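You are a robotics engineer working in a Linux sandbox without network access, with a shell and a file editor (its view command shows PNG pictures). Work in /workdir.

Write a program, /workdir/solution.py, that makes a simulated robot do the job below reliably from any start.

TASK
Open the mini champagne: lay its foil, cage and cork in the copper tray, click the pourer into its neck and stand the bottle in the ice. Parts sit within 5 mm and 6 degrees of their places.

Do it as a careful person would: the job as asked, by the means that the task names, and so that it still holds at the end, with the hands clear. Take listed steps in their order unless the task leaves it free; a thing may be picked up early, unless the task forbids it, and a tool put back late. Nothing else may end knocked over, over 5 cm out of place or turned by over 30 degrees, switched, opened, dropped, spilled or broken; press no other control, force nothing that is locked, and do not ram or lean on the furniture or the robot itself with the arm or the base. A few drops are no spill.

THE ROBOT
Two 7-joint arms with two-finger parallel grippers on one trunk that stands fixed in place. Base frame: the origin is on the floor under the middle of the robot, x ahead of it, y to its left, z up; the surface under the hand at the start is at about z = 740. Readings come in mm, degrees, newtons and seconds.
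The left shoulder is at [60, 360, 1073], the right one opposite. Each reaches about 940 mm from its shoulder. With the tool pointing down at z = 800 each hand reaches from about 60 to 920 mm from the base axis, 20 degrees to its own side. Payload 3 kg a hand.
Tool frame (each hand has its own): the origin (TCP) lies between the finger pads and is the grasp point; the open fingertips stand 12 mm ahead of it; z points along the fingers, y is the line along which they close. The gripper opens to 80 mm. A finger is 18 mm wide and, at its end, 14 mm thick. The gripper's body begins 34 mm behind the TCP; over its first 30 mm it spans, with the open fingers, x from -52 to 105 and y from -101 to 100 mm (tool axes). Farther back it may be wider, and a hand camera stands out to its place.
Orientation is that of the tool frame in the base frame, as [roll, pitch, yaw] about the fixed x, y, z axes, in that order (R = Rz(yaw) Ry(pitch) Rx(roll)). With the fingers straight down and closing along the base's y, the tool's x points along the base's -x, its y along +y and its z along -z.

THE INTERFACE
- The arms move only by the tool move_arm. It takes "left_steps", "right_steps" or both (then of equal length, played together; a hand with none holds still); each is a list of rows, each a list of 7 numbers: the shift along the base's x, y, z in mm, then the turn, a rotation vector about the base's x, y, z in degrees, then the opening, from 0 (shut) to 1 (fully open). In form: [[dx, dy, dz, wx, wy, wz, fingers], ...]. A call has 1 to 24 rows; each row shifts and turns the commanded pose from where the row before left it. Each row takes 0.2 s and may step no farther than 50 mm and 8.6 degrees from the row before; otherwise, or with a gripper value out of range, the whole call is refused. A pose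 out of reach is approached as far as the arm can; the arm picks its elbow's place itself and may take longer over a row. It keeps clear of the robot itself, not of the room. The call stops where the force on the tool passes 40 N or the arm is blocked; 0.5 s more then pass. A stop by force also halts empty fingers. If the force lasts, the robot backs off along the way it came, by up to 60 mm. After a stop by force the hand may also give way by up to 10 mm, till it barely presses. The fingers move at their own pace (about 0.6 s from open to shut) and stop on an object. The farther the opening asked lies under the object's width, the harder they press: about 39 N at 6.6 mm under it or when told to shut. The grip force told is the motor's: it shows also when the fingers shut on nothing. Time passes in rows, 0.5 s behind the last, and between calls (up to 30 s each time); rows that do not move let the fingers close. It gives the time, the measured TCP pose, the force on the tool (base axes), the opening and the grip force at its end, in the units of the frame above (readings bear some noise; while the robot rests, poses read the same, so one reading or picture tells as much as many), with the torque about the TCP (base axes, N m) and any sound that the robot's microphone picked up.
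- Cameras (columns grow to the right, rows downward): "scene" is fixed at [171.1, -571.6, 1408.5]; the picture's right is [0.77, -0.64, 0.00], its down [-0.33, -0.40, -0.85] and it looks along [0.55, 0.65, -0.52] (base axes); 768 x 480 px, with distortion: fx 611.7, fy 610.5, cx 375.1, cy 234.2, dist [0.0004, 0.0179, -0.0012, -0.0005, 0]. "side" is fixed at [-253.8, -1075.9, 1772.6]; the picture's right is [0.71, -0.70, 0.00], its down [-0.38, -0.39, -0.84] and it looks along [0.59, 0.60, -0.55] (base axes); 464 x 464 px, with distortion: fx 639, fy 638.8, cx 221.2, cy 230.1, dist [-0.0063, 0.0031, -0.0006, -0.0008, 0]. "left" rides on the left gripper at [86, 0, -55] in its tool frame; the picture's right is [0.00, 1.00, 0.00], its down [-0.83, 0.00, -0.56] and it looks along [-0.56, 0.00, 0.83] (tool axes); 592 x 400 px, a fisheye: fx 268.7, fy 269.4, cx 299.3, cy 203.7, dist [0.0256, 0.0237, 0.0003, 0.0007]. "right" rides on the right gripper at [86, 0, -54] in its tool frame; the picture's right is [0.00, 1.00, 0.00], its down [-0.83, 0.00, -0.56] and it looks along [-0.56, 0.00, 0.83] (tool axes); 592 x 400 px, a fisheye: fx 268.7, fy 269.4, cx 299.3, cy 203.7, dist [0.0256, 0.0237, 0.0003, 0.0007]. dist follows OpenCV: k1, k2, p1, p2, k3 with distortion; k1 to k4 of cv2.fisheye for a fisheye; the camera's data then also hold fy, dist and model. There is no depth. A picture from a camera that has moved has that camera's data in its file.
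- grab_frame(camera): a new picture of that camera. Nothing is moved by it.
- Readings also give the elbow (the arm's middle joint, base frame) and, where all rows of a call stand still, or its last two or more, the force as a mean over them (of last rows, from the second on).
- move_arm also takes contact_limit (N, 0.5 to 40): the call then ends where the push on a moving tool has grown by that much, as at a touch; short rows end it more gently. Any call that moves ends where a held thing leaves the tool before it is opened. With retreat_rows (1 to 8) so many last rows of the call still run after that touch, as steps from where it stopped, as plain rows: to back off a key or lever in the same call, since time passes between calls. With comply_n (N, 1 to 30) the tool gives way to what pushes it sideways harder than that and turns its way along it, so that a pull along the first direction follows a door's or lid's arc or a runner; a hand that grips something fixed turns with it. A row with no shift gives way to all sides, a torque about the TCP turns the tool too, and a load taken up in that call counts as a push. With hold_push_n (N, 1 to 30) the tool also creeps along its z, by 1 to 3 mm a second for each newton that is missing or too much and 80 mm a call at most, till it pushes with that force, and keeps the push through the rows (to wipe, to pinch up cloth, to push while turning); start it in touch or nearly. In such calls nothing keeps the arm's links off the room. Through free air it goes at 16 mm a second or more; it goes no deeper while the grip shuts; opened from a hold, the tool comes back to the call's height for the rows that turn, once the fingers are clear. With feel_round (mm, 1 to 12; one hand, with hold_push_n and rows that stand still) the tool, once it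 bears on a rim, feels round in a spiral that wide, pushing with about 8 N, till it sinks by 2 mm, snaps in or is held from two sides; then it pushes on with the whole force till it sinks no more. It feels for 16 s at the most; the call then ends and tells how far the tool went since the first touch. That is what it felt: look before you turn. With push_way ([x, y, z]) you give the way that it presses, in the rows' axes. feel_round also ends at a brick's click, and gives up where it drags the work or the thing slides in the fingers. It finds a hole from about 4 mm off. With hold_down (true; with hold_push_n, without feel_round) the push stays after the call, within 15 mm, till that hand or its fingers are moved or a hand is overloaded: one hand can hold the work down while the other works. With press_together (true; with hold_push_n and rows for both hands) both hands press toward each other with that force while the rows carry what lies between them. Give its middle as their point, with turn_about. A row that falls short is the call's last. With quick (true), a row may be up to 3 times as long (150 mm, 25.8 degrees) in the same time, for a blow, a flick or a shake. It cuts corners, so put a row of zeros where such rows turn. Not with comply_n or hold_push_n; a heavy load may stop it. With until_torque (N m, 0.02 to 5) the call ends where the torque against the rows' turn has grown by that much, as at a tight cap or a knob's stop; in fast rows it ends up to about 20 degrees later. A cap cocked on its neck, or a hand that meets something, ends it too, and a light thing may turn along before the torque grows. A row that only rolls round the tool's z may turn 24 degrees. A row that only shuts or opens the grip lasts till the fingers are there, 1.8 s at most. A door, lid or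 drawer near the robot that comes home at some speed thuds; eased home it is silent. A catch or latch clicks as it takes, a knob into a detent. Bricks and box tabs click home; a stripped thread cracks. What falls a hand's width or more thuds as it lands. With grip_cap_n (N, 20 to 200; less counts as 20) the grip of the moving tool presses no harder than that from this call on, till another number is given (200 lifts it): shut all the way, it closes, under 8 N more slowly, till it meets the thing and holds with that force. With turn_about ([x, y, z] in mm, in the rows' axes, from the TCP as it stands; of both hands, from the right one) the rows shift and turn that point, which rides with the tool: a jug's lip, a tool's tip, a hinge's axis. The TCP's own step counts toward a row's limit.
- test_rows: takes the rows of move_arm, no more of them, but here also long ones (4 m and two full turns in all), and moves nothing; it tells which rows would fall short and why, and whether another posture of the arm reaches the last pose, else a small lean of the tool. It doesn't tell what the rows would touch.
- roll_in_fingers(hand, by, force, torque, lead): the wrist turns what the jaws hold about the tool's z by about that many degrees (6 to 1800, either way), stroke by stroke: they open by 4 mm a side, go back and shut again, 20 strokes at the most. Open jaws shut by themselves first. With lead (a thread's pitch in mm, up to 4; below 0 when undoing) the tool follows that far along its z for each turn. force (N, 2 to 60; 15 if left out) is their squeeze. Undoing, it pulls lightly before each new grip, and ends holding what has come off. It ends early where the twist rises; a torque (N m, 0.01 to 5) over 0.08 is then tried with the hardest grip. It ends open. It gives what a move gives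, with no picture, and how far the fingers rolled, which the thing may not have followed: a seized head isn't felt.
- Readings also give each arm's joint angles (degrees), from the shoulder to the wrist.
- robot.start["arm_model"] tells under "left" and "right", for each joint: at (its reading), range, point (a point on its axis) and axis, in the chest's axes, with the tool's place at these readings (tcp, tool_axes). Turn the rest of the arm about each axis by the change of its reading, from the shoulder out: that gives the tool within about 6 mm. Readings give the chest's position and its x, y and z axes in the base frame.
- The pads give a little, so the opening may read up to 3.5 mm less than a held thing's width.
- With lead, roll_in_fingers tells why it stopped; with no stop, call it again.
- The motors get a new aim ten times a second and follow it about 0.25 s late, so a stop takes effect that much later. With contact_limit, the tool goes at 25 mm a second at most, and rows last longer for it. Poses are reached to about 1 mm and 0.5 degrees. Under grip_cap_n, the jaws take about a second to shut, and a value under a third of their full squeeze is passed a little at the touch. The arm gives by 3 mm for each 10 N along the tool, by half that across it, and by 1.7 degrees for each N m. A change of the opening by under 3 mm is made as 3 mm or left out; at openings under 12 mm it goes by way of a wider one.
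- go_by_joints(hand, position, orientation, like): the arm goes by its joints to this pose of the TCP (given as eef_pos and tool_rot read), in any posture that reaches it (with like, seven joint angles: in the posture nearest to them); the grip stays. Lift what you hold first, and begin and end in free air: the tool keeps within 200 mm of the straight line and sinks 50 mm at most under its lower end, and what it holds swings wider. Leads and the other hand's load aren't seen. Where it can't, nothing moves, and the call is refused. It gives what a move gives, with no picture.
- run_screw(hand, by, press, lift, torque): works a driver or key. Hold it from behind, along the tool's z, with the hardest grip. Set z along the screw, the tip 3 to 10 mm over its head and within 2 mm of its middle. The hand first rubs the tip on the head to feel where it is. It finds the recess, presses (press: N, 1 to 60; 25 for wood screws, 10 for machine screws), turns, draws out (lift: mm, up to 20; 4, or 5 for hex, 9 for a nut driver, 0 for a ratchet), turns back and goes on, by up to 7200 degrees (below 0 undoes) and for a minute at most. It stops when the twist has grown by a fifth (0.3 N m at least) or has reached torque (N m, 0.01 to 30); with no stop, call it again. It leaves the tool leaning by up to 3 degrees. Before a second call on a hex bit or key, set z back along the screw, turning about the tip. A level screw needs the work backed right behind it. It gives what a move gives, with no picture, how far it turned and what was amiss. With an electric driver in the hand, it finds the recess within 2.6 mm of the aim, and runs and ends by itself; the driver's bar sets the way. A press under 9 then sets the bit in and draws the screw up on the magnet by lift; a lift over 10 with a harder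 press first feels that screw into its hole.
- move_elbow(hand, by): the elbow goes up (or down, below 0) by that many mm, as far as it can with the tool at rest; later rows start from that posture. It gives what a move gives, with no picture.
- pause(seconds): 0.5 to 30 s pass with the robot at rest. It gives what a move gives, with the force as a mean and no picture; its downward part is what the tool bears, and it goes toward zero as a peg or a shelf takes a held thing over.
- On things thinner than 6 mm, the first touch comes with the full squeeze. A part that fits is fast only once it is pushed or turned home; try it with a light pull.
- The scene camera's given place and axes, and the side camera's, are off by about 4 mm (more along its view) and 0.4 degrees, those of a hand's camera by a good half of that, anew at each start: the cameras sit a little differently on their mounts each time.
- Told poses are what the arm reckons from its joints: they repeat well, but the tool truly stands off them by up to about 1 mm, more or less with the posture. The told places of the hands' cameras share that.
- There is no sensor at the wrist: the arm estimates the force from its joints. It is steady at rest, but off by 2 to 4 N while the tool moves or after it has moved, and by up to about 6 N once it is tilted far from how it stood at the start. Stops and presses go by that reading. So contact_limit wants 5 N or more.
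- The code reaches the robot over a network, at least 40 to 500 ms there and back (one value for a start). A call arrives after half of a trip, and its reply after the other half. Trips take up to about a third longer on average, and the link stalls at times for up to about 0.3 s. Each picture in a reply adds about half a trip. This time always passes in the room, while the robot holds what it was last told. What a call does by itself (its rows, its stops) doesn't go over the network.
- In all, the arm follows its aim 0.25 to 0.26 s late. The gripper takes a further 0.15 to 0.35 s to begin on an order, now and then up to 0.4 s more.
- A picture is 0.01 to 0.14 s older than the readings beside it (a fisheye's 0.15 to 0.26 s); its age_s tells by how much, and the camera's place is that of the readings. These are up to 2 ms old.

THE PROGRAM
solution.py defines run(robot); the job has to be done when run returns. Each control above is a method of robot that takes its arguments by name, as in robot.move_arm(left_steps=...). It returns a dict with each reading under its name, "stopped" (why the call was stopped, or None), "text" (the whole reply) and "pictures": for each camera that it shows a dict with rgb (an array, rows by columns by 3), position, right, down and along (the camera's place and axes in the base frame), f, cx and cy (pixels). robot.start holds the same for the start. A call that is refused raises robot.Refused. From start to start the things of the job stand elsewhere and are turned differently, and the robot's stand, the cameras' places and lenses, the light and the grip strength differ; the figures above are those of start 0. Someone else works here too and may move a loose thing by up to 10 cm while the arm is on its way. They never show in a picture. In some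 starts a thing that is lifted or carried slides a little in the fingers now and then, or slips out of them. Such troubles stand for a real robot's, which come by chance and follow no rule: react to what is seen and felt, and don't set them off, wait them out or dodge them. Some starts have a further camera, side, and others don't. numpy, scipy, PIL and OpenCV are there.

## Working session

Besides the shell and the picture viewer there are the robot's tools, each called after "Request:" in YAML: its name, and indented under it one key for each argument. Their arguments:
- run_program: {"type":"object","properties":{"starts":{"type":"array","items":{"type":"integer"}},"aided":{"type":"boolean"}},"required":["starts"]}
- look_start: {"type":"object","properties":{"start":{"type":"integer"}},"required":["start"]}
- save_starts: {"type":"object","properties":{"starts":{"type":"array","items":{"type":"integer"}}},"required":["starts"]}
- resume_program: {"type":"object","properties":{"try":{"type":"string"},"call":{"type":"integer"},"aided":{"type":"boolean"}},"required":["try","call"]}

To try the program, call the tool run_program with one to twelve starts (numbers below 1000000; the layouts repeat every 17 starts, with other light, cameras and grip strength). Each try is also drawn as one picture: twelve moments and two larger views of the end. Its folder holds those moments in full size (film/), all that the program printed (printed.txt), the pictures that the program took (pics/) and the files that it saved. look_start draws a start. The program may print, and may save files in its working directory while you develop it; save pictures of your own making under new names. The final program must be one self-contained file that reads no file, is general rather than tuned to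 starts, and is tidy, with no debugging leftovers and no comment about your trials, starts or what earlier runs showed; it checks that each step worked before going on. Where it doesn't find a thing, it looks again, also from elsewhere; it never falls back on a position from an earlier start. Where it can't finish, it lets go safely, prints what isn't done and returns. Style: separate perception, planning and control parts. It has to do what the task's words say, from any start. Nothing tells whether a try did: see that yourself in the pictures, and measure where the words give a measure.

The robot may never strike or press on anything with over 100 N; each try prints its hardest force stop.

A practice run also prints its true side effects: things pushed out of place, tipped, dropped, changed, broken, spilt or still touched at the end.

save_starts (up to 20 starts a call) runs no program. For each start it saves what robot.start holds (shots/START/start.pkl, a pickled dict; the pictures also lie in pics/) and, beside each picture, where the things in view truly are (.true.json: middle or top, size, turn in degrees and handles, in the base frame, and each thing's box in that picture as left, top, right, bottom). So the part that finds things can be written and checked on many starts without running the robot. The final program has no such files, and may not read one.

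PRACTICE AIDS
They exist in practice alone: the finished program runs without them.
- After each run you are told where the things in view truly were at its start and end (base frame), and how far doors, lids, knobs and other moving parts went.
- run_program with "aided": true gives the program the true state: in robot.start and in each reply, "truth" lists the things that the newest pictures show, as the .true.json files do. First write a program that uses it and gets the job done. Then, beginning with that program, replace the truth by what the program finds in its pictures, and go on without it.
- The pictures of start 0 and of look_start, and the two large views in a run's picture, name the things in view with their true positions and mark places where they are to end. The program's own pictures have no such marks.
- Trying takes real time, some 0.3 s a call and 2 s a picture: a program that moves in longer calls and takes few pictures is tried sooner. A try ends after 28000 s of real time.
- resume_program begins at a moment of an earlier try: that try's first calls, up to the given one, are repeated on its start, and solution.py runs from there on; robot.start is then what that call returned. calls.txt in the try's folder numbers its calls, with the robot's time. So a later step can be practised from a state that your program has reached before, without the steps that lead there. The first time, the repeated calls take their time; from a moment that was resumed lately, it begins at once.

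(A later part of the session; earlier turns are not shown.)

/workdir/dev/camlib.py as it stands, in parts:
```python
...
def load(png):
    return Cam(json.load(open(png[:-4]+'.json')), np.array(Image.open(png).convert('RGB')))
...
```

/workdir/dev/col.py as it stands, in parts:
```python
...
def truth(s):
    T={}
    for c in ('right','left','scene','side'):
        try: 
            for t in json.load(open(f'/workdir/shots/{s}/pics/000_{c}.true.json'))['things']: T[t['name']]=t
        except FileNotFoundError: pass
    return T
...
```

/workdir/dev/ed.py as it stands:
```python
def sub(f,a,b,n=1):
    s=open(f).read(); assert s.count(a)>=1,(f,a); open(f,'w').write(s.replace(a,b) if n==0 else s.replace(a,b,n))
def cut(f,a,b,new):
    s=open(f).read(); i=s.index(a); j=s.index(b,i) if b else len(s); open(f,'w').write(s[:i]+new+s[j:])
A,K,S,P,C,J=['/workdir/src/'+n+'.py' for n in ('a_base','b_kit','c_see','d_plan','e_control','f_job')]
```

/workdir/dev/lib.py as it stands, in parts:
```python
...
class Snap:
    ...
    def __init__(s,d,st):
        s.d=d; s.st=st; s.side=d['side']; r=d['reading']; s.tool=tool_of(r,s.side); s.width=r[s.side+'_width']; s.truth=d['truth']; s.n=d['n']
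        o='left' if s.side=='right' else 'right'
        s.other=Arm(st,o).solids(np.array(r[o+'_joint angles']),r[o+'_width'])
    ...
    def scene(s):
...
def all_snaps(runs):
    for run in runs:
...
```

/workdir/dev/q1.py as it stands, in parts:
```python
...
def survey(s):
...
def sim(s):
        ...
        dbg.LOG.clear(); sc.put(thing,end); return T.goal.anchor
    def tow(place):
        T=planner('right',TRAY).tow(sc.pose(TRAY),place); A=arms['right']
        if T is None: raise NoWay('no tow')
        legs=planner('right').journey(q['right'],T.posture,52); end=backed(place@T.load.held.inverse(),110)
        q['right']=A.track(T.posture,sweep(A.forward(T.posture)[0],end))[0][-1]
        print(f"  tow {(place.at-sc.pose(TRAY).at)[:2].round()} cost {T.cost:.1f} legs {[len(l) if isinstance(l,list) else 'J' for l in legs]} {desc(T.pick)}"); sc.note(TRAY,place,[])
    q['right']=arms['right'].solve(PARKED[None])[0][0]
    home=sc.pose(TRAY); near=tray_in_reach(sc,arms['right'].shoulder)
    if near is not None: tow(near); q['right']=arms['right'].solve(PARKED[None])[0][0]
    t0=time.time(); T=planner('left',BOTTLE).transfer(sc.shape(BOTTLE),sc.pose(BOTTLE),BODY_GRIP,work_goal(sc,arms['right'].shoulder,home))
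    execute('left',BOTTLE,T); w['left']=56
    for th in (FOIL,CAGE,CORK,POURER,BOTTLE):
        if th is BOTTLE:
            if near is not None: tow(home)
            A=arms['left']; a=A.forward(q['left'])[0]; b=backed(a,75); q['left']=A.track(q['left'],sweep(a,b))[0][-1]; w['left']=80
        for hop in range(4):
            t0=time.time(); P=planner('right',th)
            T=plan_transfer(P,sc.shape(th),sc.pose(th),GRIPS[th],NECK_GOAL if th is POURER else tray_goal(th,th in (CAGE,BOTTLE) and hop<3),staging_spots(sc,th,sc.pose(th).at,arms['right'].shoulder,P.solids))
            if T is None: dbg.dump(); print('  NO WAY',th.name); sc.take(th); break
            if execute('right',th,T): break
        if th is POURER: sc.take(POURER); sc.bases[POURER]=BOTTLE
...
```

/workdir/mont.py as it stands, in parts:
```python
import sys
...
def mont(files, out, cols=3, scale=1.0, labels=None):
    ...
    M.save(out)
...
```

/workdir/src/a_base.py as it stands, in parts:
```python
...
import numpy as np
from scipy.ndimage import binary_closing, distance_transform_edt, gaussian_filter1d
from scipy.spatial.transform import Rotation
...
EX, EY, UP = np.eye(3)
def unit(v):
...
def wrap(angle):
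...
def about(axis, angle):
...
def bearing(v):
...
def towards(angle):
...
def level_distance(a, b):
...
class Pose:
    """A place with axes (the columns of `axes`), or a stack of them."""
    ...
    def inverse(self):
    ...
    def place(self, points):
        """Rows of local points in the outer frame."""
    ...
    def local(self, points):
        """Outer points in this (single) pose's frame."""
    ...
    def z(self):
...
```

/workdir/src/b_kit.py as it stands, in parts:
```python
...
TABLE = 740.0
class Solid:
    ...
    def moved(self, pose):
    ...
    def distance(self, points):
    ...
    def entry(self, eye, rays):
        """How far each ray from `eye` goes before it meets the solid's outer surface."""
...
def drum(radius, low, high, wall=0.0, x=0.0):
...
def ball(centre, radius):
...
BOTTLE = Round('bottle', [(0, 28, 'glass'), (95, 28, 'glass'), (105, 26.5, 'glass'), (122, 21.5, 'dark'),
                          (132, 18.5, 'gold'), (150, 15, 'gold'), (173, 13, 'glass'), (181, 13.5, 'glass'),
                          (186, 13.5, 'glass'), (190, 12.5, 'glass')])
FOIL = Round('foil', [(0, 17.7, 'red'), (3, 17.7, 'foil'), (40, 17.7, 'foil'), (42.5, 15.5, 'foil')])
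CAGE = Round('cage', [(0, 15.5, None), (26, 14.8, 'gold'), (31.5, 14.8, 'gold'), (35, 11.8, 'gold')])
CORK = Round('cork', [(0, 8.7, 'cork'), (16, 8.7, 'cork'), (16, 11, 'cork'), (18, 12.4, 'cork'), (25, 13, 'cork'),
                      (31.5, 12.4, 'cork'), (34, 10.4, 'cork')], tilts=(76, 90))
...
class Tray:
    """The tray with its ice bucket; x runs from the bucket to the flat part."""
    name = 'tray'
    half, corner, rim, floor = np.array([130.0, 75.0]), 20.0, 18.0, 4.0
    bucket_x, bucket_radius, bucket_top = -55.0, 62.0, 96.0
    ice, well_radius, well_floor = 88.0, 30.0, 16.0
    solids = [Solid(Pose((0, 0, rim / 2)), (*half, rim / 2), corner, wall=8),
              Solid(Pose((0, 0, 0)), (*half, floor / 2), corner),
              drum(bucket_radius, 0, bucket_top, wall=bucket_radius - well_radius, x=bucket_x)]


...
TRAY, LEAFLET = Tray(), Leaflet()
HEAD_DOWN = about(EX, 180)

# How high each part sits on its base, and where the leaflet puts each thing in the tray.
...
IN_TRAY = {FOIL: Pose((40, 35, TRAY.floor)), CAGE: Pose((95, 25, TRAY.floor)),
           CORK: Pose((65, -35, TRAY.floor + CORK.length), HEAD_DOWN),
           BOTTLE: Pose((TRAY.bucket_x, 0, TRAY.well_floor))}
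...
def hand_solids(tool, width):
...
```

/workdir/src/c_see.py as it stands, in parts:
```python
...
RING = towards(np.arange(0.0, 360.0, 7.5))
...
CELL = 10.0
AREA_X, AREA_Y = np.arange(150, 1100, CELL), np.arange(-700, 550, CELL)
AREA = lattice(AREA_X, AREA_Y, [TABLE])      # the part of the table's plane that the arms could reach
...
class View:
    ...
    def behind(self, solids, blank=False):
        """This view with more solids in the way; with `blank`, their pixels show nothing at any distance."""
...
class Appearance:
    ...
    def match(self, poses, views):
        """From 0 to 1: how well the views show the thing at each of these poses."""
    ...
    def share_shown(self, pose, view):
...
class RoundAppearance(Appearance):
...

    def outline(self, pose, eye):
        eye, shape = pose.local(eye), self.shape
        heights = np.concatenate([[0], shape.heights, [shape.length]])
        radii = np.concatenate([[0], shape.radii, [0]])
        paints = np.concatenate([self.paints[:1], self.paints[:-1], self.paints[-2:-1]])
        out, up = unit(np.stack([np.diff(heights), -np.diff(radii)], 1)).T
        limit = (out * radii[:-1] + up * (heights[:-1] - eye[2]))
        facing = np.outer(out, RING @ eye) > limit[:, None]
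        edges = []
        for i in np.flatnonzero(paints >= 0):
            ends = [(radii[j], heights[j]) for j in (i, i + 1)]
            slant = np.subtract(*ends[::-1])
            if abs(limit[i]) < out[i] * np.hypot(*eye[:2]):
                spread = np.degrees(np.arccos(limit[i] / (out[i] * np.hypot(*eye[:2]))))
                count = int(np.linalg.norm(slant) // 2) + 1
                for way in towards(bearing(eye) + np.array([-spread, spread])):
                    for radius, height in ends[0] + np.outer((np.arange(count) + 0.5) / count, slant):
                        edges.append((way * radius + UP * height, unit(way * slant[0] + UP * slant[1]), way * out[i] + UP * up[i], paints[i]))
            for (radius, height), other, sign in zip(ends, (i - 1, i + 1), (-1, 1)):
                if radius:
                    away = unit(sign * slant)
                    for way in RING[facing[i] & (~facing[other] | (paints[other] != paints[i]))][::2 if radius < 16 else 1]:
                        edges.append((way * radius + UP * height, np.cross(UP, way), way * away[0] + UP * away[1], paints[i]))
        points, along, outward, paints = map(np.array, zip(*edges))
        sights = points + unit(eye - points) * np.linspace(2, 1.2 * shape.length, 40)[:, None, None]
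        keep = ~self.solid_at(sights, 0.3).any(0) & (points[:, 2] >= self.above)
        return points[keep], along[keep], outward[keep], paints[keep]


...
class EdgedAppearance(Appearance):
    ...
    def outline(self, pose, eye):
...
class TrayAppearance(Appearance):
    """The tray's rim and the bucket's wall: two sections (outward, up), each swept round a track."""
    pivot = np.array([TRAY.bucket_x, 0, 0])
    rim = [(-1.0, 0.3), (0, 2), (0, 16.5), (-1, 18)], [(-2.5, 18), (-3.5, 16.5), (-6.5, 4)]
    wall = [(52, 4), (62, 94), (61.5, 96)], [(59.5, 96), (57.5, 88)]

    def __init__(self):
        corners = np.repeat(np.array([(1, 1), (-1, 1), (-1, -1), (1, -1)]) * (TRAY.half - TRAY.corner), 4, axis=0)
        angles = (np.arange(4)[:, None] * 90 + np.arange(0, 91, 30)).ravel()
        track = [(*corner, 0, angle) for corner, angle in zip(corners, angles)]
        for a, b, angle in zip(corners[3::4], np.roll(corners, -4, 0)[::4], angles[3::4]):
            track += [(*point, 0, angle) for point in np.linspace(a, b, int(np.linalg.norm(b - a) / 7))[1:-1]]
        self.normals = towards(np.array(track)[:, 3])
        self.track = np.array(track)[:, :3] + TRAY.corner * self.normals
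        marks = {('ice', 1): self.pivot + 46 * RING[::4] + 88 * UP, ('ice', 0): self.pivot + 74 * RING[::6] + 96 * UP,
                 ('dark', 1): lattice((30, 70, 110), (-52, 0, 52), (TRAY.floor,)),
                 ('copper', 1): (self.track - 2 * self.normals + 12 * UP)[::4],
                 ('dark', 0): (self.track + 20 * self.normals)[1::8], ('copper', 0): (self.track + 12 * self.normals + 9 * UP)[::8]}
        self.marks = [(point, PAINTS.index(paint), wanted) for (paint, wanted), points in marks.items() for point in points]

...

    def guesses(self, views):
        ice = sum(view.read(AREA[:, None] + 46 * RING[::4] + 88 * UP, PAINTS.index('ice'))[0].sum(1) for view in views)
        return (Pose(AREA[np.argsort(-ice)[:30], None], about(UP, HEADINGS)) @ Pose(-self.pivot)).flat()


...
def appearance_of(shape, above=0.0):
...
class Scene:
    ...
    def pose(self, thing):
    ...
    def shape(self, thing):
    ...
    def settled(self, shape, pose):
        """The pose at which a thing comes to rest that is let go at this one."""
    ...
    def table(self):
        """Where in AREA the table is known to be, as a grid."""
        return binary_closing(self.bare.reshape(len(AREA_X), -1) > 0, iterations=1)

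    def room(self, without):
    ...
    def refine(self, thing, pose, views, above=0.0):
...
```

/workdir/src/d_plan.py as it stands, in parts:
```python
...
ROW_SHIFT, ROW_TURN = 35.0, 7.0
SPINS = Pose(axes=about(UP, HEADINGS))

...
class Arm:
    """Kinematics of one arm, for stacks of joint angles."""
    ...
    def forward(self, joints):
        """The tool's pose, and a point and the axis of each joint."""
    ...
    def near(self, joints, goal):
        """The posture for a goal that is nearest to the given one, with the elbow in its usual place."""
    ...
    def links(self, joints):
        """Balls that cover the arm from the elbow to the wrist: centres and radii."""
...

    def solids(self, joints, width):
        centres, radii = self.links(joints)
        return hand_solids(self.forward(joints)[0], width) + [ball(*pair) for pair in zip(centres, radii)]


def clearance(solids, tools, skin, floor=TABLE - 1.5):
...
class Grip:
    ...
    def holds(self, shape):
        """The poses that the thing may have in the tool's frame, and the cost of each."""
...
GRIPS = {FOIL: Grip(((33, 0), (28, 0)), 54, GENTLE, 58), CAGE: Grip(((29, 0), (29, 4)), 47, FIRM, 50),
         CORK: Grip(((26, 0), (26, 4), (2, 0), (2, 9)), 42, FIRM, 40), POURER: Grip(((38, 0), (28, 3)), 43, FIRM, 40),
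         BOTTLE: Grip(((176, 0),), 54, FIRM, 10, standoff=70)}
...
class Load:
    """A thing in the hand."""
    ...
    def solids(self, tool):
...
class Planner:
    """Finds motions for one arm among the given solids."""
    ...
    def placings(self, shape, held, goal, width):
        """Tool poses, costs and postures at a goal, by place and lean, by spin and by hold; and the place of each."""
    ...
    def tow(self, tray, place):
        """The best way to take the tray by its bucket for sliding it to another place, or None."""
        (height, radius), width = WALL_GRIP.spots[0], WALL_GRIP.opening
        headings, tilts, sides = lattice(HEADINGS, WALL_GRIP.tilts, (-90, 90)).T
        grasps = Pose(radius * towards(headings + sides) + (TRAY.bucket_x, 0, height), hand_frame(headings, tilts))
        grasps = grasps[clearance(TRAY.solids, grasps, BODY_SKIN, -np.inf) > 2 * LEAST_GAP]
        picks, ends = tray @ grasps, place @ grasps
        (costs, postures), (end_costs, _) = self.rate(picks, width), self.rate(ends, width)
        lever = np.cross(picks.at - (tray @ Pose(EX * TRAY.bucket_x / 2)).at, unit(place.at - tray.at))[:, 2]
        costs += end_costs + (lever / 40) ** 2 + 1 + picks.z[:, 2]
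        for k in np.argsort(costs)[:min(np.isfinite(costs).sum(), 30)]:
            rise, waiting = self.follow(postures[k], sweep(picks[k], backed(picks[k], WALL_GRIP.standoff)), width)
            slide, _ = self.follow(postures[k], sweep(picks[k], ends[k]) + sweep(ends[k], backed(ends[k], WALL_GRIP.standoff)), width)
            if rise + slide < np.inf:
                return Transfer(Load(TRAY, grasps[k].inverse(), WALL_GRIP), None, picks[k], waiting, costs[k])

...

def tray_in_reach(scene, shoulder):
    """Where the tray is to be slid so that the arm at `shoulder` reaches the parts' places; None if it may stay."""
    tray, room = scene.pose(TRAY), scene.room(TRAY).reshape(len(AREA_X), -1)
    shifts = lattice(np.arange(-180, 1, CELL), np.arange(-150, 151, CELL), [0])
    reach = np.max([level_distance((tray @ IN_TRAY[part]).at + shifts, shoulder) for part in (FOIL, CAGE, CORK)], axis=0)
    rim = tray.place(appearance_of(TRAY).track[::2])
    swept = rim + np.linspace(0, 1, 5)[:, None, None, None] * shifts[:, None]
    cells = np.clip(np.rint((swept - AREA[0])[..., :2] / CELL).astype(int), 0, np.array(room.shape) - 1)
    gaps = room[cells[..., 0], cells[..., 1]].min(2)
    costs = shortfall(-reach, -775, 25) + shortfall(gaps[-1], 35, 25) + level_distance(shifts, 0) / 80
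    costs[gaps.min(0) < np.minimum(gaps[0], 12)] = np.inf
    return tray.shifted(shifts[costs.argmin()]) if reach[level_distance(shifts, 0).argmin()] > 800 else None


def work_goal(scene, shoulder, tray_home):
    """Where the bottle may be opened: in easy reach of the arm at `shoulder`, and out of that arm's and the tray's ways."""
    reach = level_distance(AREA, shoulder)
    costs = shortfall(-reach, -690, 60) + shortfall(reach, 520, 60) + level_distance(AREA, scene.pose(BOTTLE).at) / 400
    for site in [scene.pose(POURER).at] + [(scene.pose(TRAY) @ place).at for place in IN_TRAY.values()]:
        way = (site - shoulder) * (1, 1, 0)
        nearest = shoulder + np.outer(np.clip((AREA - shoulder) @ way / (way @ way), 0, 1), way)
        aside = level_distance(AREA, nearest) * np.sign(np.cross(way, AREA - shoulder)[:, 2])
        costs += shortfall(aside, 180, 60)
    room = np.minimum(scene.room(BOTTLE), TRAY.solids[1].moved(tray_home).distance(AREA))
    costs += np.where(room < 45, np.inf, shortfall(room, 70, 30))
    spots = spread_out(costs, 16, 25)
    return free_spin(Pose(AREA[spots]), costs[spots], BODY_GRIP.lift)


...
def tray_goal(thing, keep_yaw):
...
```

```bash
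cd /workdir/dev; cp -r ../src /tmp/src_before; cat > /tmp/e.py <<'EOF'
from ed import *
sub(K,"half, corner, rim, floor = np.array([130.0, 75.0]), 20.0, 18.0, 4.0","half, corner, rim, floor = np.array([130.0, 75.0]), 21.0, 20.0, 4.0")
sub(K,"bucket_x, bucket_radius, bucket_top = -55.0, 62.0, 96.0","bucket_x, bucket_radius, bucket_top = -55.0, 62.5, 96.0")
cut(S,"    rim = [(-1.0, 0.3)","    def __init__(self):\n        corners","""    rim = [(-2.4, 2), (0.2, 17.5), (0.1, 20.3)], [(-3, 19.5), (-7.8, 4.5)]
    lip = [(62.8, 96.4)], [(59.4, 96)]

""")
cut(S,"    def outline(self, pose, eye):\n        eye, edges = pose.local(eye), []","    def guesses(","""    def outline(self, pose, eye):
        eye, edges = pose.local(eye), []
        bucket = drum(59, 0, TRAY.bucket_top, x=TRAY.bucket_x)
        for track, normals, widening, sections in ((self.track, self.normals, np.sign(self.normals.round(3)), self.rim),
                                                   (self.pivot, RING, RING, self.lip)):
            for section, sign in zip(map(np.array, sections), (1, -1)):
                points = track + section[:, :1, None] * widening + section[:, 1:, None] * UP
                lean = sign * np.sum((points - eye) * normals, -1) / (eye[2] - points[..., 2])
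                points = points[lean.argmax(0), np.arange(len(normals))]
                hidden = bucket.entry(eye, unit(points - eye)) < np.linalg.norm(points - eye, axis=1)
                keep = ~hidden if sections is self.rim else lean[0] > -0.2
                edges.append((points[keep], np.cross(UP, normals)[keep], sign * normals[keep], np.zeros(keep.sum(), int)))
        return tuple(map(np.concatenate, zip(*edges)))

""")
sub(S,"The tray's rim and the bucket's wall: two sections (outward, up), each swept round a track.","The tray's rim and the bucket's lip: of each, the outer and the inner side's section (outward, up).")
EOF
PYTHONPATH=. python /tmp/e.py
cat > w8.py <<'EOF'
# tray fit errors over all snaps
from lib import *
R=[]
for run,i,s in all_snaps([(24,0),(24,3),(24,6),(25,3),(26,2),(26,7),(26,9)]):
    t=s.truth.get('tray')
    if not t: continue
    sc=s.scene()
    if TRAY not in sc.poses: continue
    true=Pose((*t['centre'][:2],740),about(UP,t['yaw'])); sc.poses[TRAY]=true
    v=s.view.behind(sc.solids(TRAY)+(Load(sc.shape(s.load),s.held,None).solids(s.tool) if s.load else []))
    if appearance_of(TRAY).share_shown(true,v)<.4 or level_distance(v.eye,true.at)>420: continue
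    p,sup=sc.refine(TRAY,true,[v]); m=appearance_of(TRAY).match(true[None],[v])[0]
    e=[(sc.settled(TRAY,p)@IN_TRAY[k]).at-(true@IN_TRAY[k]).at for k in (FOIL,CAGE,CORK)]
    print(run,i,s.side[0],s.load.name if s.load else '-',(p.at-true.at).round(1),f'{wrap(p.yaw-true.yaw):.1f} sup {sup:.2f} m {m:.2f} worst {max(map(np.linalg.norm,e)):.1f} eye',(v.eye-true.at).round())
EOF
python w8.py
```

```text
(24, 0) 8 r - [ 0.4 -0.  -0.6] 0.9 sup 0.86 m 0.54 worst 1.8 eye [-199.  314.  322.]
(24, 0) 9 r foil [ 1.9 -0.2 -0.8] 0.3 sup 0.74 m 0.66 worst 2.4 eye [ 37.  39. 208.]
(24, 0) 10 r - [ 1.7 -0.6 -1.1] 0.4 sup 0.79 m 0.59 worst 2.2 eye [ 40.  26. 155.]
(24, 0) 11 r - [-0.3 -0.8 -0.5] 0.7 sup 0.85 m 0.66 worst 1.1 eye [-218.  283.  323.]
(24, 0) 12 r - [-1.9 -3.2 -0.6] -1.0 sup 0.77 m 0.56 worst 5.3 eye [-230.  157.  296.]
(24, 0) 13 r - [ 0.  -1.  -0.4] 0.5 sup 0.86 m 0.61 worst 1.3 eye [-217.  281.  322.]
(24, 0) 14 r - [-1.3 -2.9 -0.5] -0.7 sup 0.77 m 0.59 worst 4.2 eye [-230.  159.  298.]
(24, 0) 15 r - [ 0.  -1.  -0.4] 0.5 sup 0.89 m 0.63 worst 1.3 eye [-217.  282.  324.]
(24, 0) 16 r - [-0.9 -2.7 -0.6] -0.6 sup 0.79 m 0.61 worst 3.7 eye [-230.  159.  296.]
(24, 0) 17 r - [-0.  -0.6 -0.4] 0.6 sup 0.86 m 0.64 worst 1.1 eye [-217.  282.  323.]
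(24, 0) 18 r - [-2.1 -2.8 -0.4] -0.7 sup 0.76 m 0.63 worst 4.6 eye [-230.  160.  297.]
(24, 0) 19 r - [-0.2 -0.7 -0.4] 0.6 sup 0.88 m 0.62 worst 1.1 eye [-218.  281.  323.]
(24, 0) 20 r - [-1.5 -3.1 -0.6] -1.1 sup 0.71 m 0.58 worst 5.1 eye [-229.  160.  297.]
(24, 0) 21 r - [-0.1 -0.9 -0.4] 0.7 sup 0.85 m 0.66 worst 1.3 eye [-218.  282.  323.]
(24, 0) 22 r - [-1.5 -2.9 -0.5] -0.9 sup 0.79 m 0.58 worst 4.6 eye [-230.  159.  297.]
(24, 0) 23 r - [-0.3 -0.5 -0.4] 0.6 sup 0.84 m 0.63 worst 0.7 eye [-218.  282.  324.]
(24, 0) 24 r - [-1.4 -3.  -0.5] -1.1 sup 0.79 m 0.62 worst 5.0 eye [-230.  160.  296.]
(24, 0) 25 r - [-0.3 -0.6 -0.4] 0.6 sup 0.86 m 0.63 worst 0.9 eye [-218.  281.  323.]
(24, 0) 26 r - [-1.7 -3.2 -0.5] -1.2 sup 0.77 m 0.59 worst 5.4 eye [-230.  160.  297.]
(24, 0) 27 r - [-0.1 -0.8 -0.4] 0.6 sup 0.89 m 0.62 worst 1.1 eye [-218.  282.  323.]
(24, 0) 28 r - [-1.3 -2.9 -0.5] -0.7 sup 0.76 m 0.61 worst 4.2 eye [-230.  160.  296.]
(24, 0) 29 r - [-0.4 -0.8 -0.4] 0.6 sup 0.85 m 0.64 worst 1.0 eye [-218.  281.  323.]
(24, 0) 30 r - [-2.  -2.9 -0.4] -0.9 sup 0.76 m 0.61 worst 4.9 eye [-229.  160.  297.]
(24, 0) 31 r - [ 0.4 -1.1 -0.3] 0.4 sup 0.88 m 0.65 worst 1.6 eye [-217.  282.  323.]
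(24, 0) 32 r - [-1.  -2.8 -0.5] -0.6 sup 0.76 m 0.57 worst 3.8 eye [-231.  159.  297.]
(24, 0) 33 r - [ 0.1 -0.6 -0.4] 0.5 sup 0.86 m 0.68 worst 1.1 eye [-217.  282.  324.]
(24, 0) 34 r - [-1.9 -2.9 -0.5] -1.2 sup 0.81 m 0.63 worst 5.4 eye [-230.  160.  296.]
(24, 0) 36 r cage [ 1.9 -2.1 -1.3] -0.1 sup 0.96 m 0.77 worst 2.8 eye [ 100. -136.  204.]
(24, 0) 41 r - [-1.5 -2.  -1. ] -0.2 sup 0.57 m 0.27 worst 2.9 eye [-248. -310.   65.]
(24, 0) 42 r cork [ 2.6 -1.6 -0.7] -0.0 sup 0.90 m 0.72 worst 3.1 eye [-124. -246.  159.]
(24, 0) 43 r - [ 2.9 -1.6 -0.6] -0.2 sup 0.85 m 0.69 worst 3.3 eye [-152. -278.  160.]
(24, 0) 44 r - [-1.9  0.   0.1] 1.2 sup 0.74 m 0.22 worst 1.7 eye [-226. -261.  109.]
(24, 0) 45 r cork [ 0.6 -1.7 -1.4] 0.0 sup 0.97 m 0.73 worst 1.8 eye [ -73. -145.  163.]
(24, 0) 46 r - [ 0.  -1.9 -1.1] 0.0 sup 0.84 m 0.65 worst 1.9 eye [ -82. -154.  111.]
(24, 0) 49 r - [ 2.7 -2.5  0.2] 0.4 sup 0.88 m 0.57 worst 4.2 eye [-185.  235.  317.]
(24, 0) 60 r - [ 1.4 -1.  -0.1] 0.3 sup 0.82 m 0.72 worst 2.1 eye [  4.  11. 332.]
(24, 0) 61 r - [ 3.1 -1.3 -0.7] 1.0 sup 0.78 m 0.76 worst 4.6 eye [109.  98. 313.]
(24, 3) 6 l - [2.5 0.  0.4] 0.4 sup 0.82 m 0.47 worst 2.8 eye [-191.  312.  170.]
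(24, 3) 8 r - [-1.1  1.6 -1. ] 0.3 sup 0.99 m 0.78 worst 1.8 eye [-121.  214.  326.]
(24, 3) 9 r foil [-0.4  0.8 -0.5] 0.2 sup 0.88 m 0.67 worst 0.7 eye [ 33. -34. 212.]
(24, 3) 10 r - [-0.4  0.7 -0.5] 0.2 sup 0.88 m 0.58 worst 0.7 eye [ 21. -34. 159.]
(24, 3) 11 r - [ 0.5 -0.2 -1.1] 0.2 sup 0.97 m 0.73 worst 0.7 eye [-216.  155.  326.]
(24, 3) 12 r - [-0.2  0.7 -1. ] 0.3 sup 0.95 m 0.76 worst 0.5 eye [-243.   77.  300.]
(24, 3) 13 r - [ 0.4  0.  -1.1] 0.1 sup 0.99 m 0.73 worst 0.5 eye [-214.  155.  326.]
(24, 3) 14 r - [-0.3  0.5 -1. ] 0.3 sup 0.96 m 0.77 worst 0.5 eye [-242.   76.  300.]
(24, 3) 15 r - [ 0.5 -0.2 -1.1] 0.2 sup 0.98 m 0.74 worst 0.8 eye [-215.  154.  326.]
(24, 3) 16 r cage [-0. -0.  0.] 0.3 sup 0.96 m 0.79 worst 0.6 eye [-155.  -60.  208.]
(24, 3) 18 r - [-2.1  0.6 -0.2] -0.4 sup 1.00 m 0.44 worst 2.7 eye [-280.  104.  212.]
(24, 3) 21 r - [ 1.  -1.6  0. ] 0.4 sup 0.57 m 0.22 worst 2.6 eye [-230. -332.   68.]
(24, 3) 22 r cork [-1.2  1.2 -0.6] 0.5 sup 0.93 m 0.76 worst 1.6 eye [-130. -244.  163.]
(24, 3) 23 r - [-0.9  1.5 -0.3] 0.4 sup 0.87 m 0.76 worst 1.5 eye [-149. -282.  162.]
(24, 3) 25 r cork [-0.7  0.2 -0.7] 0.2 sup 0.98 m 0.78 worst 0.8 eye [-127.   93.  189.]
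(24, 3) 26 r - [-0.8  0.3 -0.3] -0.1 sup 0.97 m 0.58 worst 1.0 eye [-126.   93.  139.]
(24, 3) 27 r - [-1.3  0.  -0.7] -0.2 sup 0.94 m 0.60 worst 1.5 eye [-220.   85.  145.]
(24, 6) 9 r - [-0.3  0.7 -0.9] 0.5 sup 0.97 m 0.75 worst 0.8 eye [-203.  247.  331.]
(24, 6) 10 r - [-0.2  1.  -1. ] 0.5 sup 0.98 m 0.79 worst 1.2 eye [-207.  246.  333.]
(24, 6) 11 r - [-0.2  1.  -1. ] 0.3 sup 0.97 m 0.82 worst 1.1 eye [-207.  249.  331.]
(24, 6) 12 r foil [-0.4  0.3  0.2] 0.2 sup 0.94 m 0.64 worst 0.4 eye [-16.  11. 217.]
(24, 6) 13 r - [-0.5 -0.1  0.1] 0.0 sup 0.94 m 0.70 worst 0.5 eye [ -9.  -1. 164.]
(24, 6) 15 r - [-0.9  0.2 -0.1] 0.1 sup 0.91 m 0.64 worst 0.8 eye [-180.  174.  333.]
(24, 6) 16 r - [-0.9  1.  -1. ] 0.2 sup 0.97 m 0.75 worst 1.3 eye [-227.  107.  306.]
(24, 6) 17 r - [-0.9  0.2  0.1] 0.2 sup 0.94 m 0.62 worst 0.8 eye [-163.  168.  333.]
(24, 6) 18 r cage [-1.1 -0.3 -0.6] 0.1 sup 0.97 m 0.76 worst 1.1 eye [ -13. -167.  213.]
(24, 6) 20 r - [-0.3  0.1 -1. ] 0.1 sup 0.91 m 0.69 worst 0.2 eye [-277.  144.  217.]
(24, 6) 24 r cork [-0.5  1.3 -0.5] 0.1 sup 0.94 m 0.77 worst 1.4 eye [-115. -277.  166.]
(24, 6) 25 r - [-0.6  2.3 -1. ] 0.7 sup 0.91 m 0.77 worst 2.6 eye [-131. -316.  168.]
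(24, 6) 27 r cork [-1.5  0.6 -0.7] 0.1 sup 0.95 m 0.67 worst 1.5 eye [-155.  -62.  172.]
(24, 6) 28 r - [-1.3  0.9 -0.2] 0.2 sup 0.89 m 0.58 worst 1.5 eye [-167.  -64.  117.]
(24, 6) 29 r - [ 0.4  0.9 -0.5] 0.2 sup 0.92 m 0.60 worst 1.1 eye [-205.  117.  151.]Traceback (most recent call last):
  File "/workdir/dev/w8.py", line 4, in <module>
    for run,i,s in all_snaps([(24,0),(24,3),(24,6),(25,3),(26,2),(26,7),(26,9)]):
                   ~~~~~~~~~^^^^^^^^^^^^^^^^^^^^^^^^^^^^^^^^^^^^^^^^^^^^^^^^^^^^
  File "/workdir/dev/lib.py", line 60, in all_snaps
    for i in range(3,len(rundata(run)['snaps'])+1): yield run,i,snap(run,i)
                         ~~~~~~~^^^^^
  File "/workdir/dev/lib.py", line 43, in rundata
    _RUNS[n]=pickle.load(open(rundir(n)+'/snaps.pkl','rb'))
                         ~~~~^^^^^^^^^^^^^^^^^^^^^^^^^^^^^
FileNotFoundError: [Errno 2] No such file or directory: '/workdir/runs/025_start3/snaps.pkl'
```

```bash
cd /workdir/dev; sed -i 's/\[(24,0),(24,3),(24,6),(25,3),(26,2),(26,7),(26,9)\]/[(26,2),(26,7),(26,9)]/' w8.py; python w8.py | awk '!seen[$1 $2 $4 $5 $6 $7]++' | cut -c1-110
```

```text
(26, 2) 6 r - [ 0.7  0.1 -0.7] 0.1 sup 0.91 m 0.63 worst 0.8 eye [-113.  -16.  244.]
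(26, 2) 10 r - [ 0.5 -1.1 -0.4] -0.1 sup 0.92 m 0.54 worst 1.3 eye [-220.  295.  328.]
(26, 2) 11 r - [ 1.5 -0.2 -0.5] 0.4 sup 0.87 m 0.65 worst 2.0 eye [-219.  305.  329.]
(26, 2) 12 r foil [ 0.1  0.8 -0.4] 0.4 sup 0.67 m 0.67 worst 1.4 eye [ 22.  53. 214.]
(26, 2) 13 r - [ 0.2  0.5 -0.9] 0.2 sup 0.79 m 0.67 worst 1.0 eye [ 27.  41. 161.]
(26, 2) 14 r - [ 1.9 -0.6 -0.6] 0.1 sup 0.92 m 0.64 worst 2.1 eye [-221.  224.  320.]
(26, 2) 16 r cage [ 1.9  1.  -1.6] 0.2 sup 0.89 m 0.72 worst 2.5 eye [138. -98. 210.]
(26, 2) 21 r - [ 0.8 -0.9  0.4] 0.2 sup 0.65 m 0.28 worst 1.4 eye [ -75. -278.   83.]
(26, 2) 22 r cork [ 0.5 -0.1 -0.4] 0.3 sup 0.95 m 0.58 worst 0.9 eye [-127. -188.  165.]
(26, 2) 24 r - [ 1.7  0.5 -0.1] 0.6 sup 0.64 m 0.42 worst 2.7 eye [-163. -284.  111.]
(26, 2) 25 r cork [ 1.2 -0.5 -0.9] 0.1 sup 0.94 m 0.70 worst 1.5 eye [ -25. -163.  167.]
(26, 2) 27 r - [-0.1 -0.6 -0. ] 0.2 sup 0.90 m 0.68 worst 0.6 eye [-250.  103.  147.]
(26, 2) 28 r pourer [ 1.2 -0.2 -0.5] 0.6 sup 0.89 m 0.54 worst 2.0 eye [-252.  265.  295.]
(26, 7) 6 r - [ 2.5 -1.1  0.2] -0.6 sup 0.86 m 0.62 worst 3.7 eye [ -20. -149.  246.]
(26, 7) 7 r - [ 3.  -0.4  0.3] 0.2 sup 0.87 m 0.55 worst 2.9 eye [ -18. -151.  245.]
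(26, 7) 10 r - [ 4.1  1.1 -0.3] 0.1 sup 1.00 m 0.69 worst 4.2 eye [-59. 252. 334.]
(26, 7) 11 r foil [2.4 0.3 0.6] 0.1 sup 0.92 m 0.61 worst 2.4 eye [ 23.   1. 222.]
(26, 7) 12 r - [2.3 0.1 0.7] 0.2 sup 0.96 m 0.66 worst 2.2 eye [ 13.  17. 167.]
(26, 7) 13 r - [-0.8  1.5 -0.6] -0.1 sup 0.98 m 0.73 worst 1.6 eye [-122.  343.  321.]
(26, 7) 14 r cage [1.5 0.1 1.5] -0.2 sup 0.95 m 0.78 worst 1.8 eye [-36.  44. 199.]
(26, 7) 15 r - [ 0.8 -0.3  0.2] 0.2 sup 0.99 m 0.72 worst 0.8 eye [-31.  46. 147.]
(26, 7) 18 r - [-4.2 -0.1  1.2] 0.2 sup 0.60 m 0.15 worst 4.6 eye [-198. -237.   80.]
(26, 7) 20 r cork [1.3 1.6 0.1] 0.4 sup 0.94 m 0.49 worst 2.2 eye [ -57. -260.  166.]
(26, 7) 21 r - [ 1.5  2.3 -0.3] 0.5 sup 0.91 m 0.66 worst 3.0 eye [ -75. -298.  167.]
(26, 7) 23 r cork [ 2.1  1.7 -1.3] 0.3 sup 0.90 m 0.71 worst 2.7 eye [149.  64. 191.]
(26, 7) 24 r - [ 2.4  1.5 -0.5] 0.4 sup 0.89 m 0.59 worst 2.9 eye [147.  62. 142.]
(26, 7) 25 r - [0.6 0.1 0. ] 0.1 sup 0.96 m 0.57 worst 0.5 eye [-131.   52.  146.]
(26, 7) 27 r - [ 2.7 -0.4  0.2] 0.1 sup 0.90 m 0.59 worst 2.6 eye [ -31. -147.  246.]
(26, 7) 29 r - [ 2.   0.9 -0.4] -0.2 sup 0.97 m 0.74 worst 2.5 eye [-233.  156.  323.]
(26, 7) 33 r bottle [ 2.4  1.3 -0.2] -0.0 sup 0.87 m 0.80 worst 2.7 eye [-15. -50. 390.]
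(26, 7) 34 r - [1.9 0.9 0.3] -0.1 sup 0.88 m 0.87 worst 2.2 eye [-69. -40. 342.]
(26, 9) 6 r - [-0.  -0.9 -0.7] -0.1 sup 0.97 m 0.74 worst 1.1 eye [  6. -70. 245.]
(26, 9) 7 r - [ 0.3 -0.8 -0.8] 0.2 sup 0.96 m 0.74 worst 0.8 eye [  5. -70. 244.]
(26, 9) 10 r - [-1.3 -2.  -0.4] 0.5 sup 0.91 m 0.65 worst 2.3 eye [-158.  366.  326.]
(26, 9) 11 r foil [-0.2 -0.7 -0.7] 0.2 sup 0.84 m 0.65 worst 0.6 eye [-20.  52. 212.]
(26, 9) 12 r - [-0.3 -0.6 -0.9] 0.0 sup 0.91 m 0.70 worst 0.7 eye [ -9.  47. 159.]
(26, 9) 14 r cage [ 0.4  0.9 -1.8] 0.0 sup 0.88 m 0.77 worst 1.0 eye [167.  22. 208.]
(26, 9) 15 r - [-0.4  0.7 -1.6] 0.0 sup 0.92 m 0.73 worst 0.8 eye [153.  22. 155.]
(26, 9) 19 r - [ 1.4 -4.1 -1.1] -0.8 sup 0.58 m 0.28 worst 5.6 eye [-200. -293.   67.]
(26, 9) 20 r cork [-0.4  0.5 -1.3] 0.2 sup 0.93 m 0.68 worst 1.0 eye [ -78. -224.  163.]
(26, 9) 21 r - [ 0.   1.  -1.3] 0.1 sup 0.88 m 0.62 worst 1.2 eye [-105. -256.  163.]
(26, 9) 23 r cork [-0.4 -0.4 -1. ] 0.2 sup 0.88 m 0.75 worst 0.6 eye [ 33.  22. 210.]
(26, 9) 24 r - [-0.5 -0.6 -1. ] 0.2 sup 0.92 m 0.76 worst 0.8 eye [ 38.   8. 158.]
(26, 9) 25 r - [-1.1 -1.3 -0.7] 0.0 sup 0.92 m 0.58 worst 1.7 eye [-178.  184.  146.]
(26, 9) 26 r pourer [-2.3 -2.3 -0.8] -0.1 sup 0.92 m 0.60 worst 3.3 eye [-194.  328.  293.]
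(26, 9) 28 r - [ 0.5 -0.3 -0.8] -0.1 sup 0.90 m 0.66 worst 0.7 eye [  5. -70. 244.]
(26, 9) 34 r - [-1.1 -0.3 -0.4] 0.0 sup 0.80 m 0.63 worst 1.1 eye [-40. -35. 336.]
```

```bash
cd /workdir/dev; cat > /tmp/e.py <<'EOF'
from ed import *
cut(P,"def tray_in_reach(","def work_goal(",'''def filling_cost(arm, solids, tray):
    """How hard it is for an arm to put the parts into the tray at this pose; under 1 if it has many good ways for each."""
    planner, total = Planner(arm, solids + [solid.moved(tray) for solid in TRAY.solids], {TRAY: tray}), 0.0
    for part in PARTS:
        held, hold_costs = GRIPS[part].holds(part)
        steep = (IN_TRAY[part] @ held.inverse()).z[:, 2] < -0.6
        costs = planner.placings(part, held[steep], tray_goal(part, False), GRIPS[part].opening)[1] + hold_costs[steep]
        total += 1 / (0.05 + np.exp(-2 * costs).sum())
        planner.solids += [solid.moved(tray @ IN_TRAY[part]) for solid in part.solids]
    return total


def tray_in_reach(scene, arm):
    """Where the tray is to be slid, a little, so that the arm reaches the parts' places; None if it may stay."""
    tray, solids = scene.pose(TRAY), scene.solids(TRAY, BOTTLE, *PARTS)
    best = filling_cost(arm, solids, tray) - 1, None
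    if best[0] < 0:
        return None
    room, rim = scene.room(TRAY).reshape(len(AREA_X), -1), appearance_of(TRAY).track

    def gap(pose):
        cells = np.clip(np.rint((pose.place(rim) - AREA[0])[:, :2] / CELL).astype(int), 0, np.array(room.shape) - 1)
        return room[tuple(cells.T)].min()

    nearer = bearing(arm.shoulder - tray.at)
    for spin in np.linspace(-TRAY_TURN, TRAY_TURN, 5):
        places = (Pose(tray.at + share * TRAY_SHIFT * towards(nearer + aside), about(UP, spin) @ tray.axes)
                  for share in (1, 0.5) for aside in (0, -25, 25, -50, 50))
        if place := next((place[None] for place in places if gap(place) >= min(gap(tray), 25)), None):
            cost = filling_cost(arm, solids, place[0]) + 0.4 * abs(spin) / TRAY_TURN
            best = min(best, (cost, place[0]), key=lambda way: way[0])
    return best[1]


''')
sub(P,"def work_goal(scene, shoulder, tray_home):","def work_goal(scene, shoulder):")
sub(P,"in easy reach of the arm at `shoulder`, and out of that arm's and the tray's ways.","in easy reach of the arm at `shoulder`, and out of that arm's ways.")
sub(P,"    room = np.minimum(scene.room(BOTTLE), TRAY.solids[1].moved(tray_home).distance(AREA))\n","    room = scene.room(BOTTLE)\n")
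sub(P,"SPINS = Pose(","TRAY_SHIFT, TRAY_TURN = 40.0, 22.0      # by which the tray may be slid; it then still counts as in its place\nSPINS = Pose(")
sub(K,"HEAD_DOWN = about(EX, 180)\n","PARTS = FOIL, CAGE, CORK\nHEAD_DOWN = about(EX, 180)\n")
sub(P,"""        lever = np.cross(picks.at - (tray @ Pose(EX * TRAY.bucket_x / 2)).at, unit(place.at - tray.at))[:, 2]
        costs += end_costs + (lever / 40) ** 2 + 1 + picks.z[:, 2]
""","""        # The fingers pass on little torque, so they should be on the line of the friction under the tray.
        start, end = (pose.place(TRAY.weight_centre[None])[0] for pose in (tray, place))
        arc = TRAY.bearing_radius * np.radians(wrap(place.yaw - tray.yaw))
        lever = (TRAY.bearing_radius * arc + np.cross(start - picks.at, end - start)[:, 2]) / np.hypot(level_distance(start, end), arc)
        costs += end_costs + (lever / 30) ** 2 + 1 + picks.z[:, 2]
""")
sub(K,"    ice, well_radius, well_floor = 88.0, 30.0, 16.0\n","    ice, well_radius, well_floor = 88.0, 30.0, 16.0\n    weight_centre, bearing_radius = np.array([-28.0, 0, 0]), 85.0\n")
# columns
sub(P,"""    def solids(self, joints, width):
        centres, radii = self.links(joints)
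        return hand_solids(self.forward(joints)[0], width) + [ball(*pair) for pair in zip(centres, radii)]
""","""    def solids(self, joints, width):
        centres, radii = self.links(joints)
        column = drum(150, TABLE, self.shoulder[2] + 70).moved(Pose(self.shoulder * (1, 1, 0)))
        return hand_solids(self.forward(joints)[0], width) + [ball(*pair) for pair in zip(centres, radii)] + [column]
""")
sub("q1.py","""    home=sc.pose(TRAY); near=tray_in_reach(sc,arms['right'].shoulder)""","""    home=sc.pose(TRAY); t0=time.time(); near=tray_in_reach(sc,arms['right']); print(f'  tray plan {time.time()-t0:.0f}s',near is not None and wrap(near.yaw-home.yaw).round())""")
sub("q1.py","work_goal(sc,arms['right'].shoulder,home)","work_goal(sc,arms['right'].shoulder)")
sub("q1.py","            if near is not None: tow(home)\n","")
EOF
PYTHONPATH=. python /tmp/e.py
cat > q5.py <<'EOF'
from q1 import *
import io,contextlib,lib
for s in map(int,sys.argv[1:]):
    with contextlib.redirect_stdout(io.StringIO()): st,sc=survey(s)
    A=Arm(st,'right'); T0=sc.poses[TRAY]; L=[]
    f=lib.filling_cost
    def g(a,so,t):
        c=f(a,so,t); L.append(f"{wrap(t.yaw-T0.yaw):.0f}/{level_distance(t.at,T0.at):.0f}/{wrap(bearing(t.at-T0.at)-bearing(A.shoulder-T0.at)):.0f}:{c:.1f}"); return c
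    lib.filling_cost=g; t0=time.time(); p=tray_in_reach(sc,A); lib.filling_cost=f
    T=p is not None and Planner(A,sc.solids(TRAY),sc.poses).tow(T0,p)
    print(s,f'{time.time()-t0:.0f}s',*L,'->',p is not None and wrap(p.yaw-T0.yaw).round(),T and f'{T.cost:.1f}',flush=True)
EOF
export OMP_NUM_THREADS=1 OPENBLAS_NUM_THREADS=1; (python q5.py 0 1 2 3 4 5 6 7 8 > /tmp/a.txt 2>&1 & python q5.py 9 10 11 12 13 14 15 16 > /tmp/b.txt 2>&1; wait); cat /tmp/a.txt /tmp/b.txt
```

```text
0 6s 0/0/163:0.1 -> False False
1 4s 0/0/166:0.8 -> False False
2 4s 0/0/159:0.4 -> False False
3 10s 0/0/156:0.1 -> False False
4 25s 0/0/162:3.2 -22/40/0:0.1 -11/40/0:0.2 0/40/25:0.4 11/40/25:1.0 22/40/0:1.6 -> -11.0 0.4
5 10s 0/0/150:0.1 -> False False
6 9s 0/0/163:0.1 -> False False
7 5s 0/0/167:42.4 0/40/50:29.9 -> 0.0 0.0
8 6s 0/0/162:0.1 -> False False
9 21s 0/0/163:10.9 -22/40/25:0.8 -11/40/0:1.1 0/40/0:1.9 11/40/0:2.6 22/40/50:6.7 -> -22.0 2.0
10 6s 0/0/162:0.1 -> False False
11 7s 0/0/158:0.1 -> False False
12 30s 0/0/168:2.7 -22/40/50:0.4 -11/40/50:0.6 0/40/0:0.2 11/40/0:0.2 22/40/0:0.3 -> 0.0 0.0
13 27s 0/0/165:18.2 -22/40/25:2.4 -11/40/25:1.3 0/40/50:0.5 -> 0.0 0.0
14 5s 0/0/164:0.1 -> False False
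15 5s 0/0/158:0.7 -> False False
16 30s 0/0/158:20.8 -22/40/-0:2.1 -11/40/-0:2.0 0/40/-0:1.7 11/40/-0:0.9 22/40/-0:0.4 -> 22.0 1.3
```

```bash
cd /workdir/dev; cat > q6.py <<'EOF'
from q1 import *
import io,contextlib,lib
ims=[]
for s in map(int,sys.argv[1:]):
    with contextlib.redirect_stdout(io.StringIO()): st,sc=survey(s)
    room=sc.room(TRAY).reshape(len(AREA_X),-1); im=np.dstack([np.clip(room*4,0,255)]*3).astype(np.uint8); im[room<=0]=(120,0,0)
    im=cv2.resize(im,None,fx=5,fy=5,interpolation=cv2.INTER_NEAREST); T=sc.poses[TRAY]
    for pose,col in ((T,(0,255,0)),(Pose(T.at+40*towards(193),about(UP,22)@T.axes),(0,0,255))):
        for p in pose.place(appearance_of(TRAY).track): cv2.circle(im,tuple(int(v) for v in ((p-AREA[0])[[1,0]]/2+2.5)),1,col,-1)
    ims.append(Image.fromarray(im[::-1,::-1]))
mont(ims,'../view/a.png',2,1)
EOF
python q6.py 7 13 9 12
```

```text
(no output)
```

View /workdir/view/a.png

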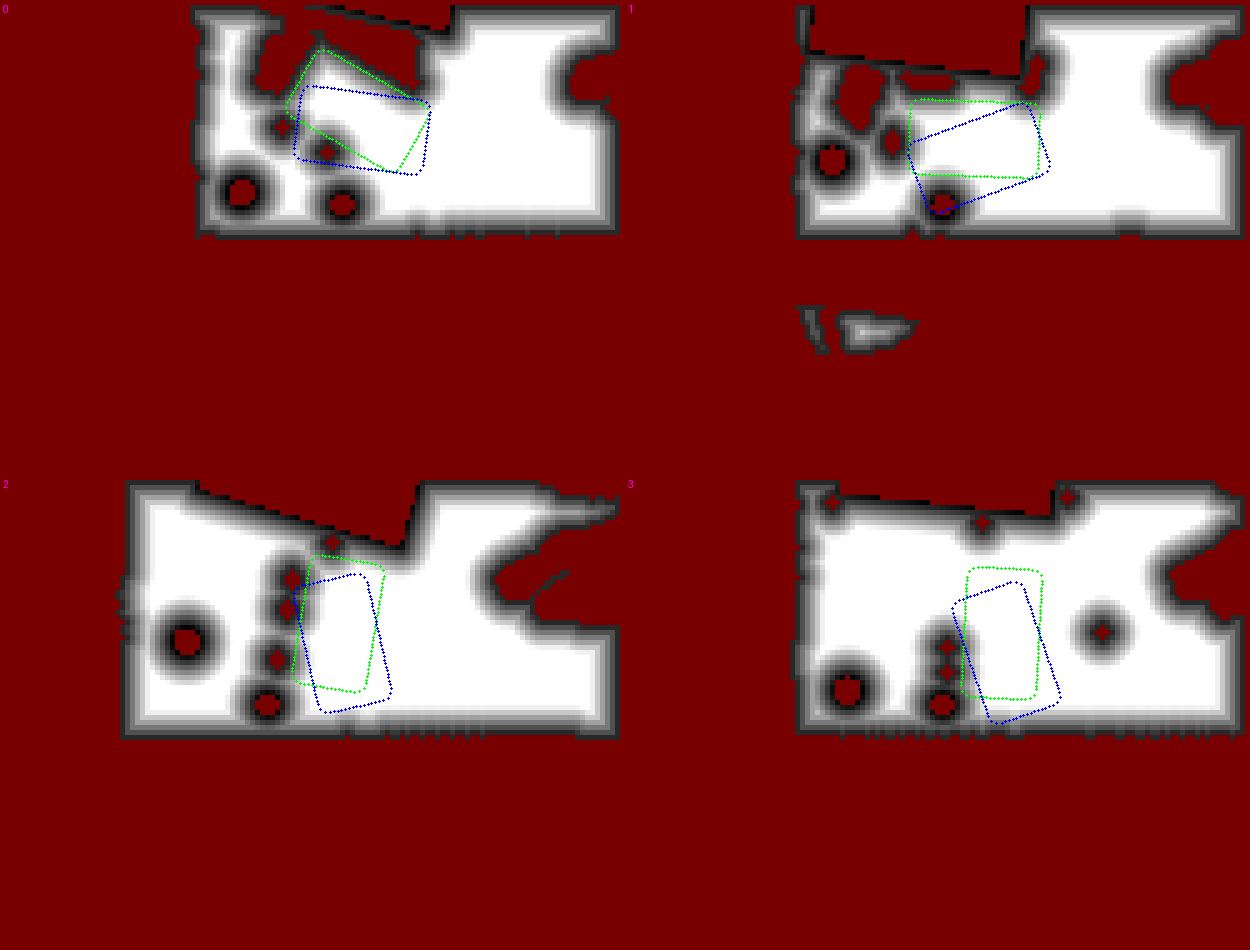

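```bash
cd /workdir/dev; cat > /tmp/e.py <<'EOF'
from ed import *
sub(S,"""        return binary_closing(self.bare.reshape(len(AREA_X), -1) > 0, iterations=1)
""","""        table = binary_closing(self.bare.reshape(len(AREA_X), -1) > 0)
        shadowed = TRAY.solids[1].moved(self.poses[TRAY]).distance(AREA) < 60
        return table | (binary_fill_holes(table) & shadowed.reshape(table.shape))
""")
sub(A,"import binary_closing, ","import binary_closing, binary_fill_holes, ")
sub(P,"min(gap(tray), 25)","min(gap(tray), 20)")
sub(P,"""        if place := next((place[None] for place in places if gap(place) >= min(gap(tray), 20)), None):
            cost = filling_cost(arm, solids, place[0]) + 0.4 * abs(spin) / TRAY_TURN
            best = min(best, (cost, place[0]), key=lambda way: way[0])
""","""        for place in islice((place for place in places if gap(place) >= min(gap(tray), 20)), 1):
            cost = filling_cost(arm, solids, place) + 0.4 * abs(spin) / TRAY_TURN
            best = min(best, (cost, place), key=lambda way: way[0])
""")
EOF
PYTHONPATH=. python /tmp/e.py
export OMP_NUM_THREADS=1 OPENBLAS_NUM_THREADS=1; (python q5.py 7 24 41 58 75 4 > /tmp/a.txt 2>&1 & python q5.py 9 12 13 30 47 26 > /tmp/b.txt 2>&1; wait); cat /tmp/a.txt /tmp/b.txt
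```

```text
7 19s 0/0/167:42.4 -22/40/-0:40.8 -11/40/-0:24.3 0/40/-0:26.0 11/40/-0:20.8 22/40/-0:20.2 -> 22.0 1.9
24 23s 0/0/167:42.4 -22/40/0:42.2 -11/40/0:24.5 0/40/0:26.9 11/40/0:20.9 22/40/0:20.2 -> 22.0 1.9
41 26s 0/0/167:42.2 -22/40/0:38.5 -11/40/0:23.2 0/40/0:22.5 11/40/0:20.7 22/40/0:19.5 -> 22.0 1.8
58 25s 0/0/167:42.4 -22/40/0:40.7 -11/40/0:24.2 0/40/0:25.8 11/40/0:20.8 22/40/0:20.2 -> 22.0 1.9
75 25s 0/0/167:42.4 -22/40/0:41.0 -11/40/0:24.2 0/40/0:26.0 11/40/0:20.9 22/40/0:20.2 -> 22.0 1.8
4 28s 0/0/162:3.2 -22/40/0:0.1 -11/40/0:0.2 0/40/0:0.3 11/40/0:0.8 22/40/0:1.6 -> 0.0 0.0
9 21s 0/0/163:10.9 -22/40/0:0.6 -11/40/0:1.1 0/40/0:1.9 11/40/0:2.6 22/40/0:2.3 -> -22.0 0.9
12 33s 0/0/168:2.7 -22/40/50:0.4 -11/40/50:0.6 0/40/0:0.2 11/40/0:0.2 22/40/0:0.3 -> 0.0 0.0
13 32s 0/0/165:18.2 -22/40/25:2.4 -11/40/25:1.3 0/40/50:0.5 -> 0.0 0.0
30 31s 0/0/165:18.5 -22/40/25:3.2 -11/40/25:1.6 0/40/50:0.5 -> 0.0 0.0
47 32s 0/0/165:18.4 -22/40/25:2.9 -11/40/25:1.5 0/40/50:0.5 -> 0.0 0.0
26 27s 0/0/163:9.6 -22/40/0:0.6 -11/40/0:1.1 0/40/0:1.9 11/40/0:2.5 22/40/0:1.9 -> -22.0 0.9
```

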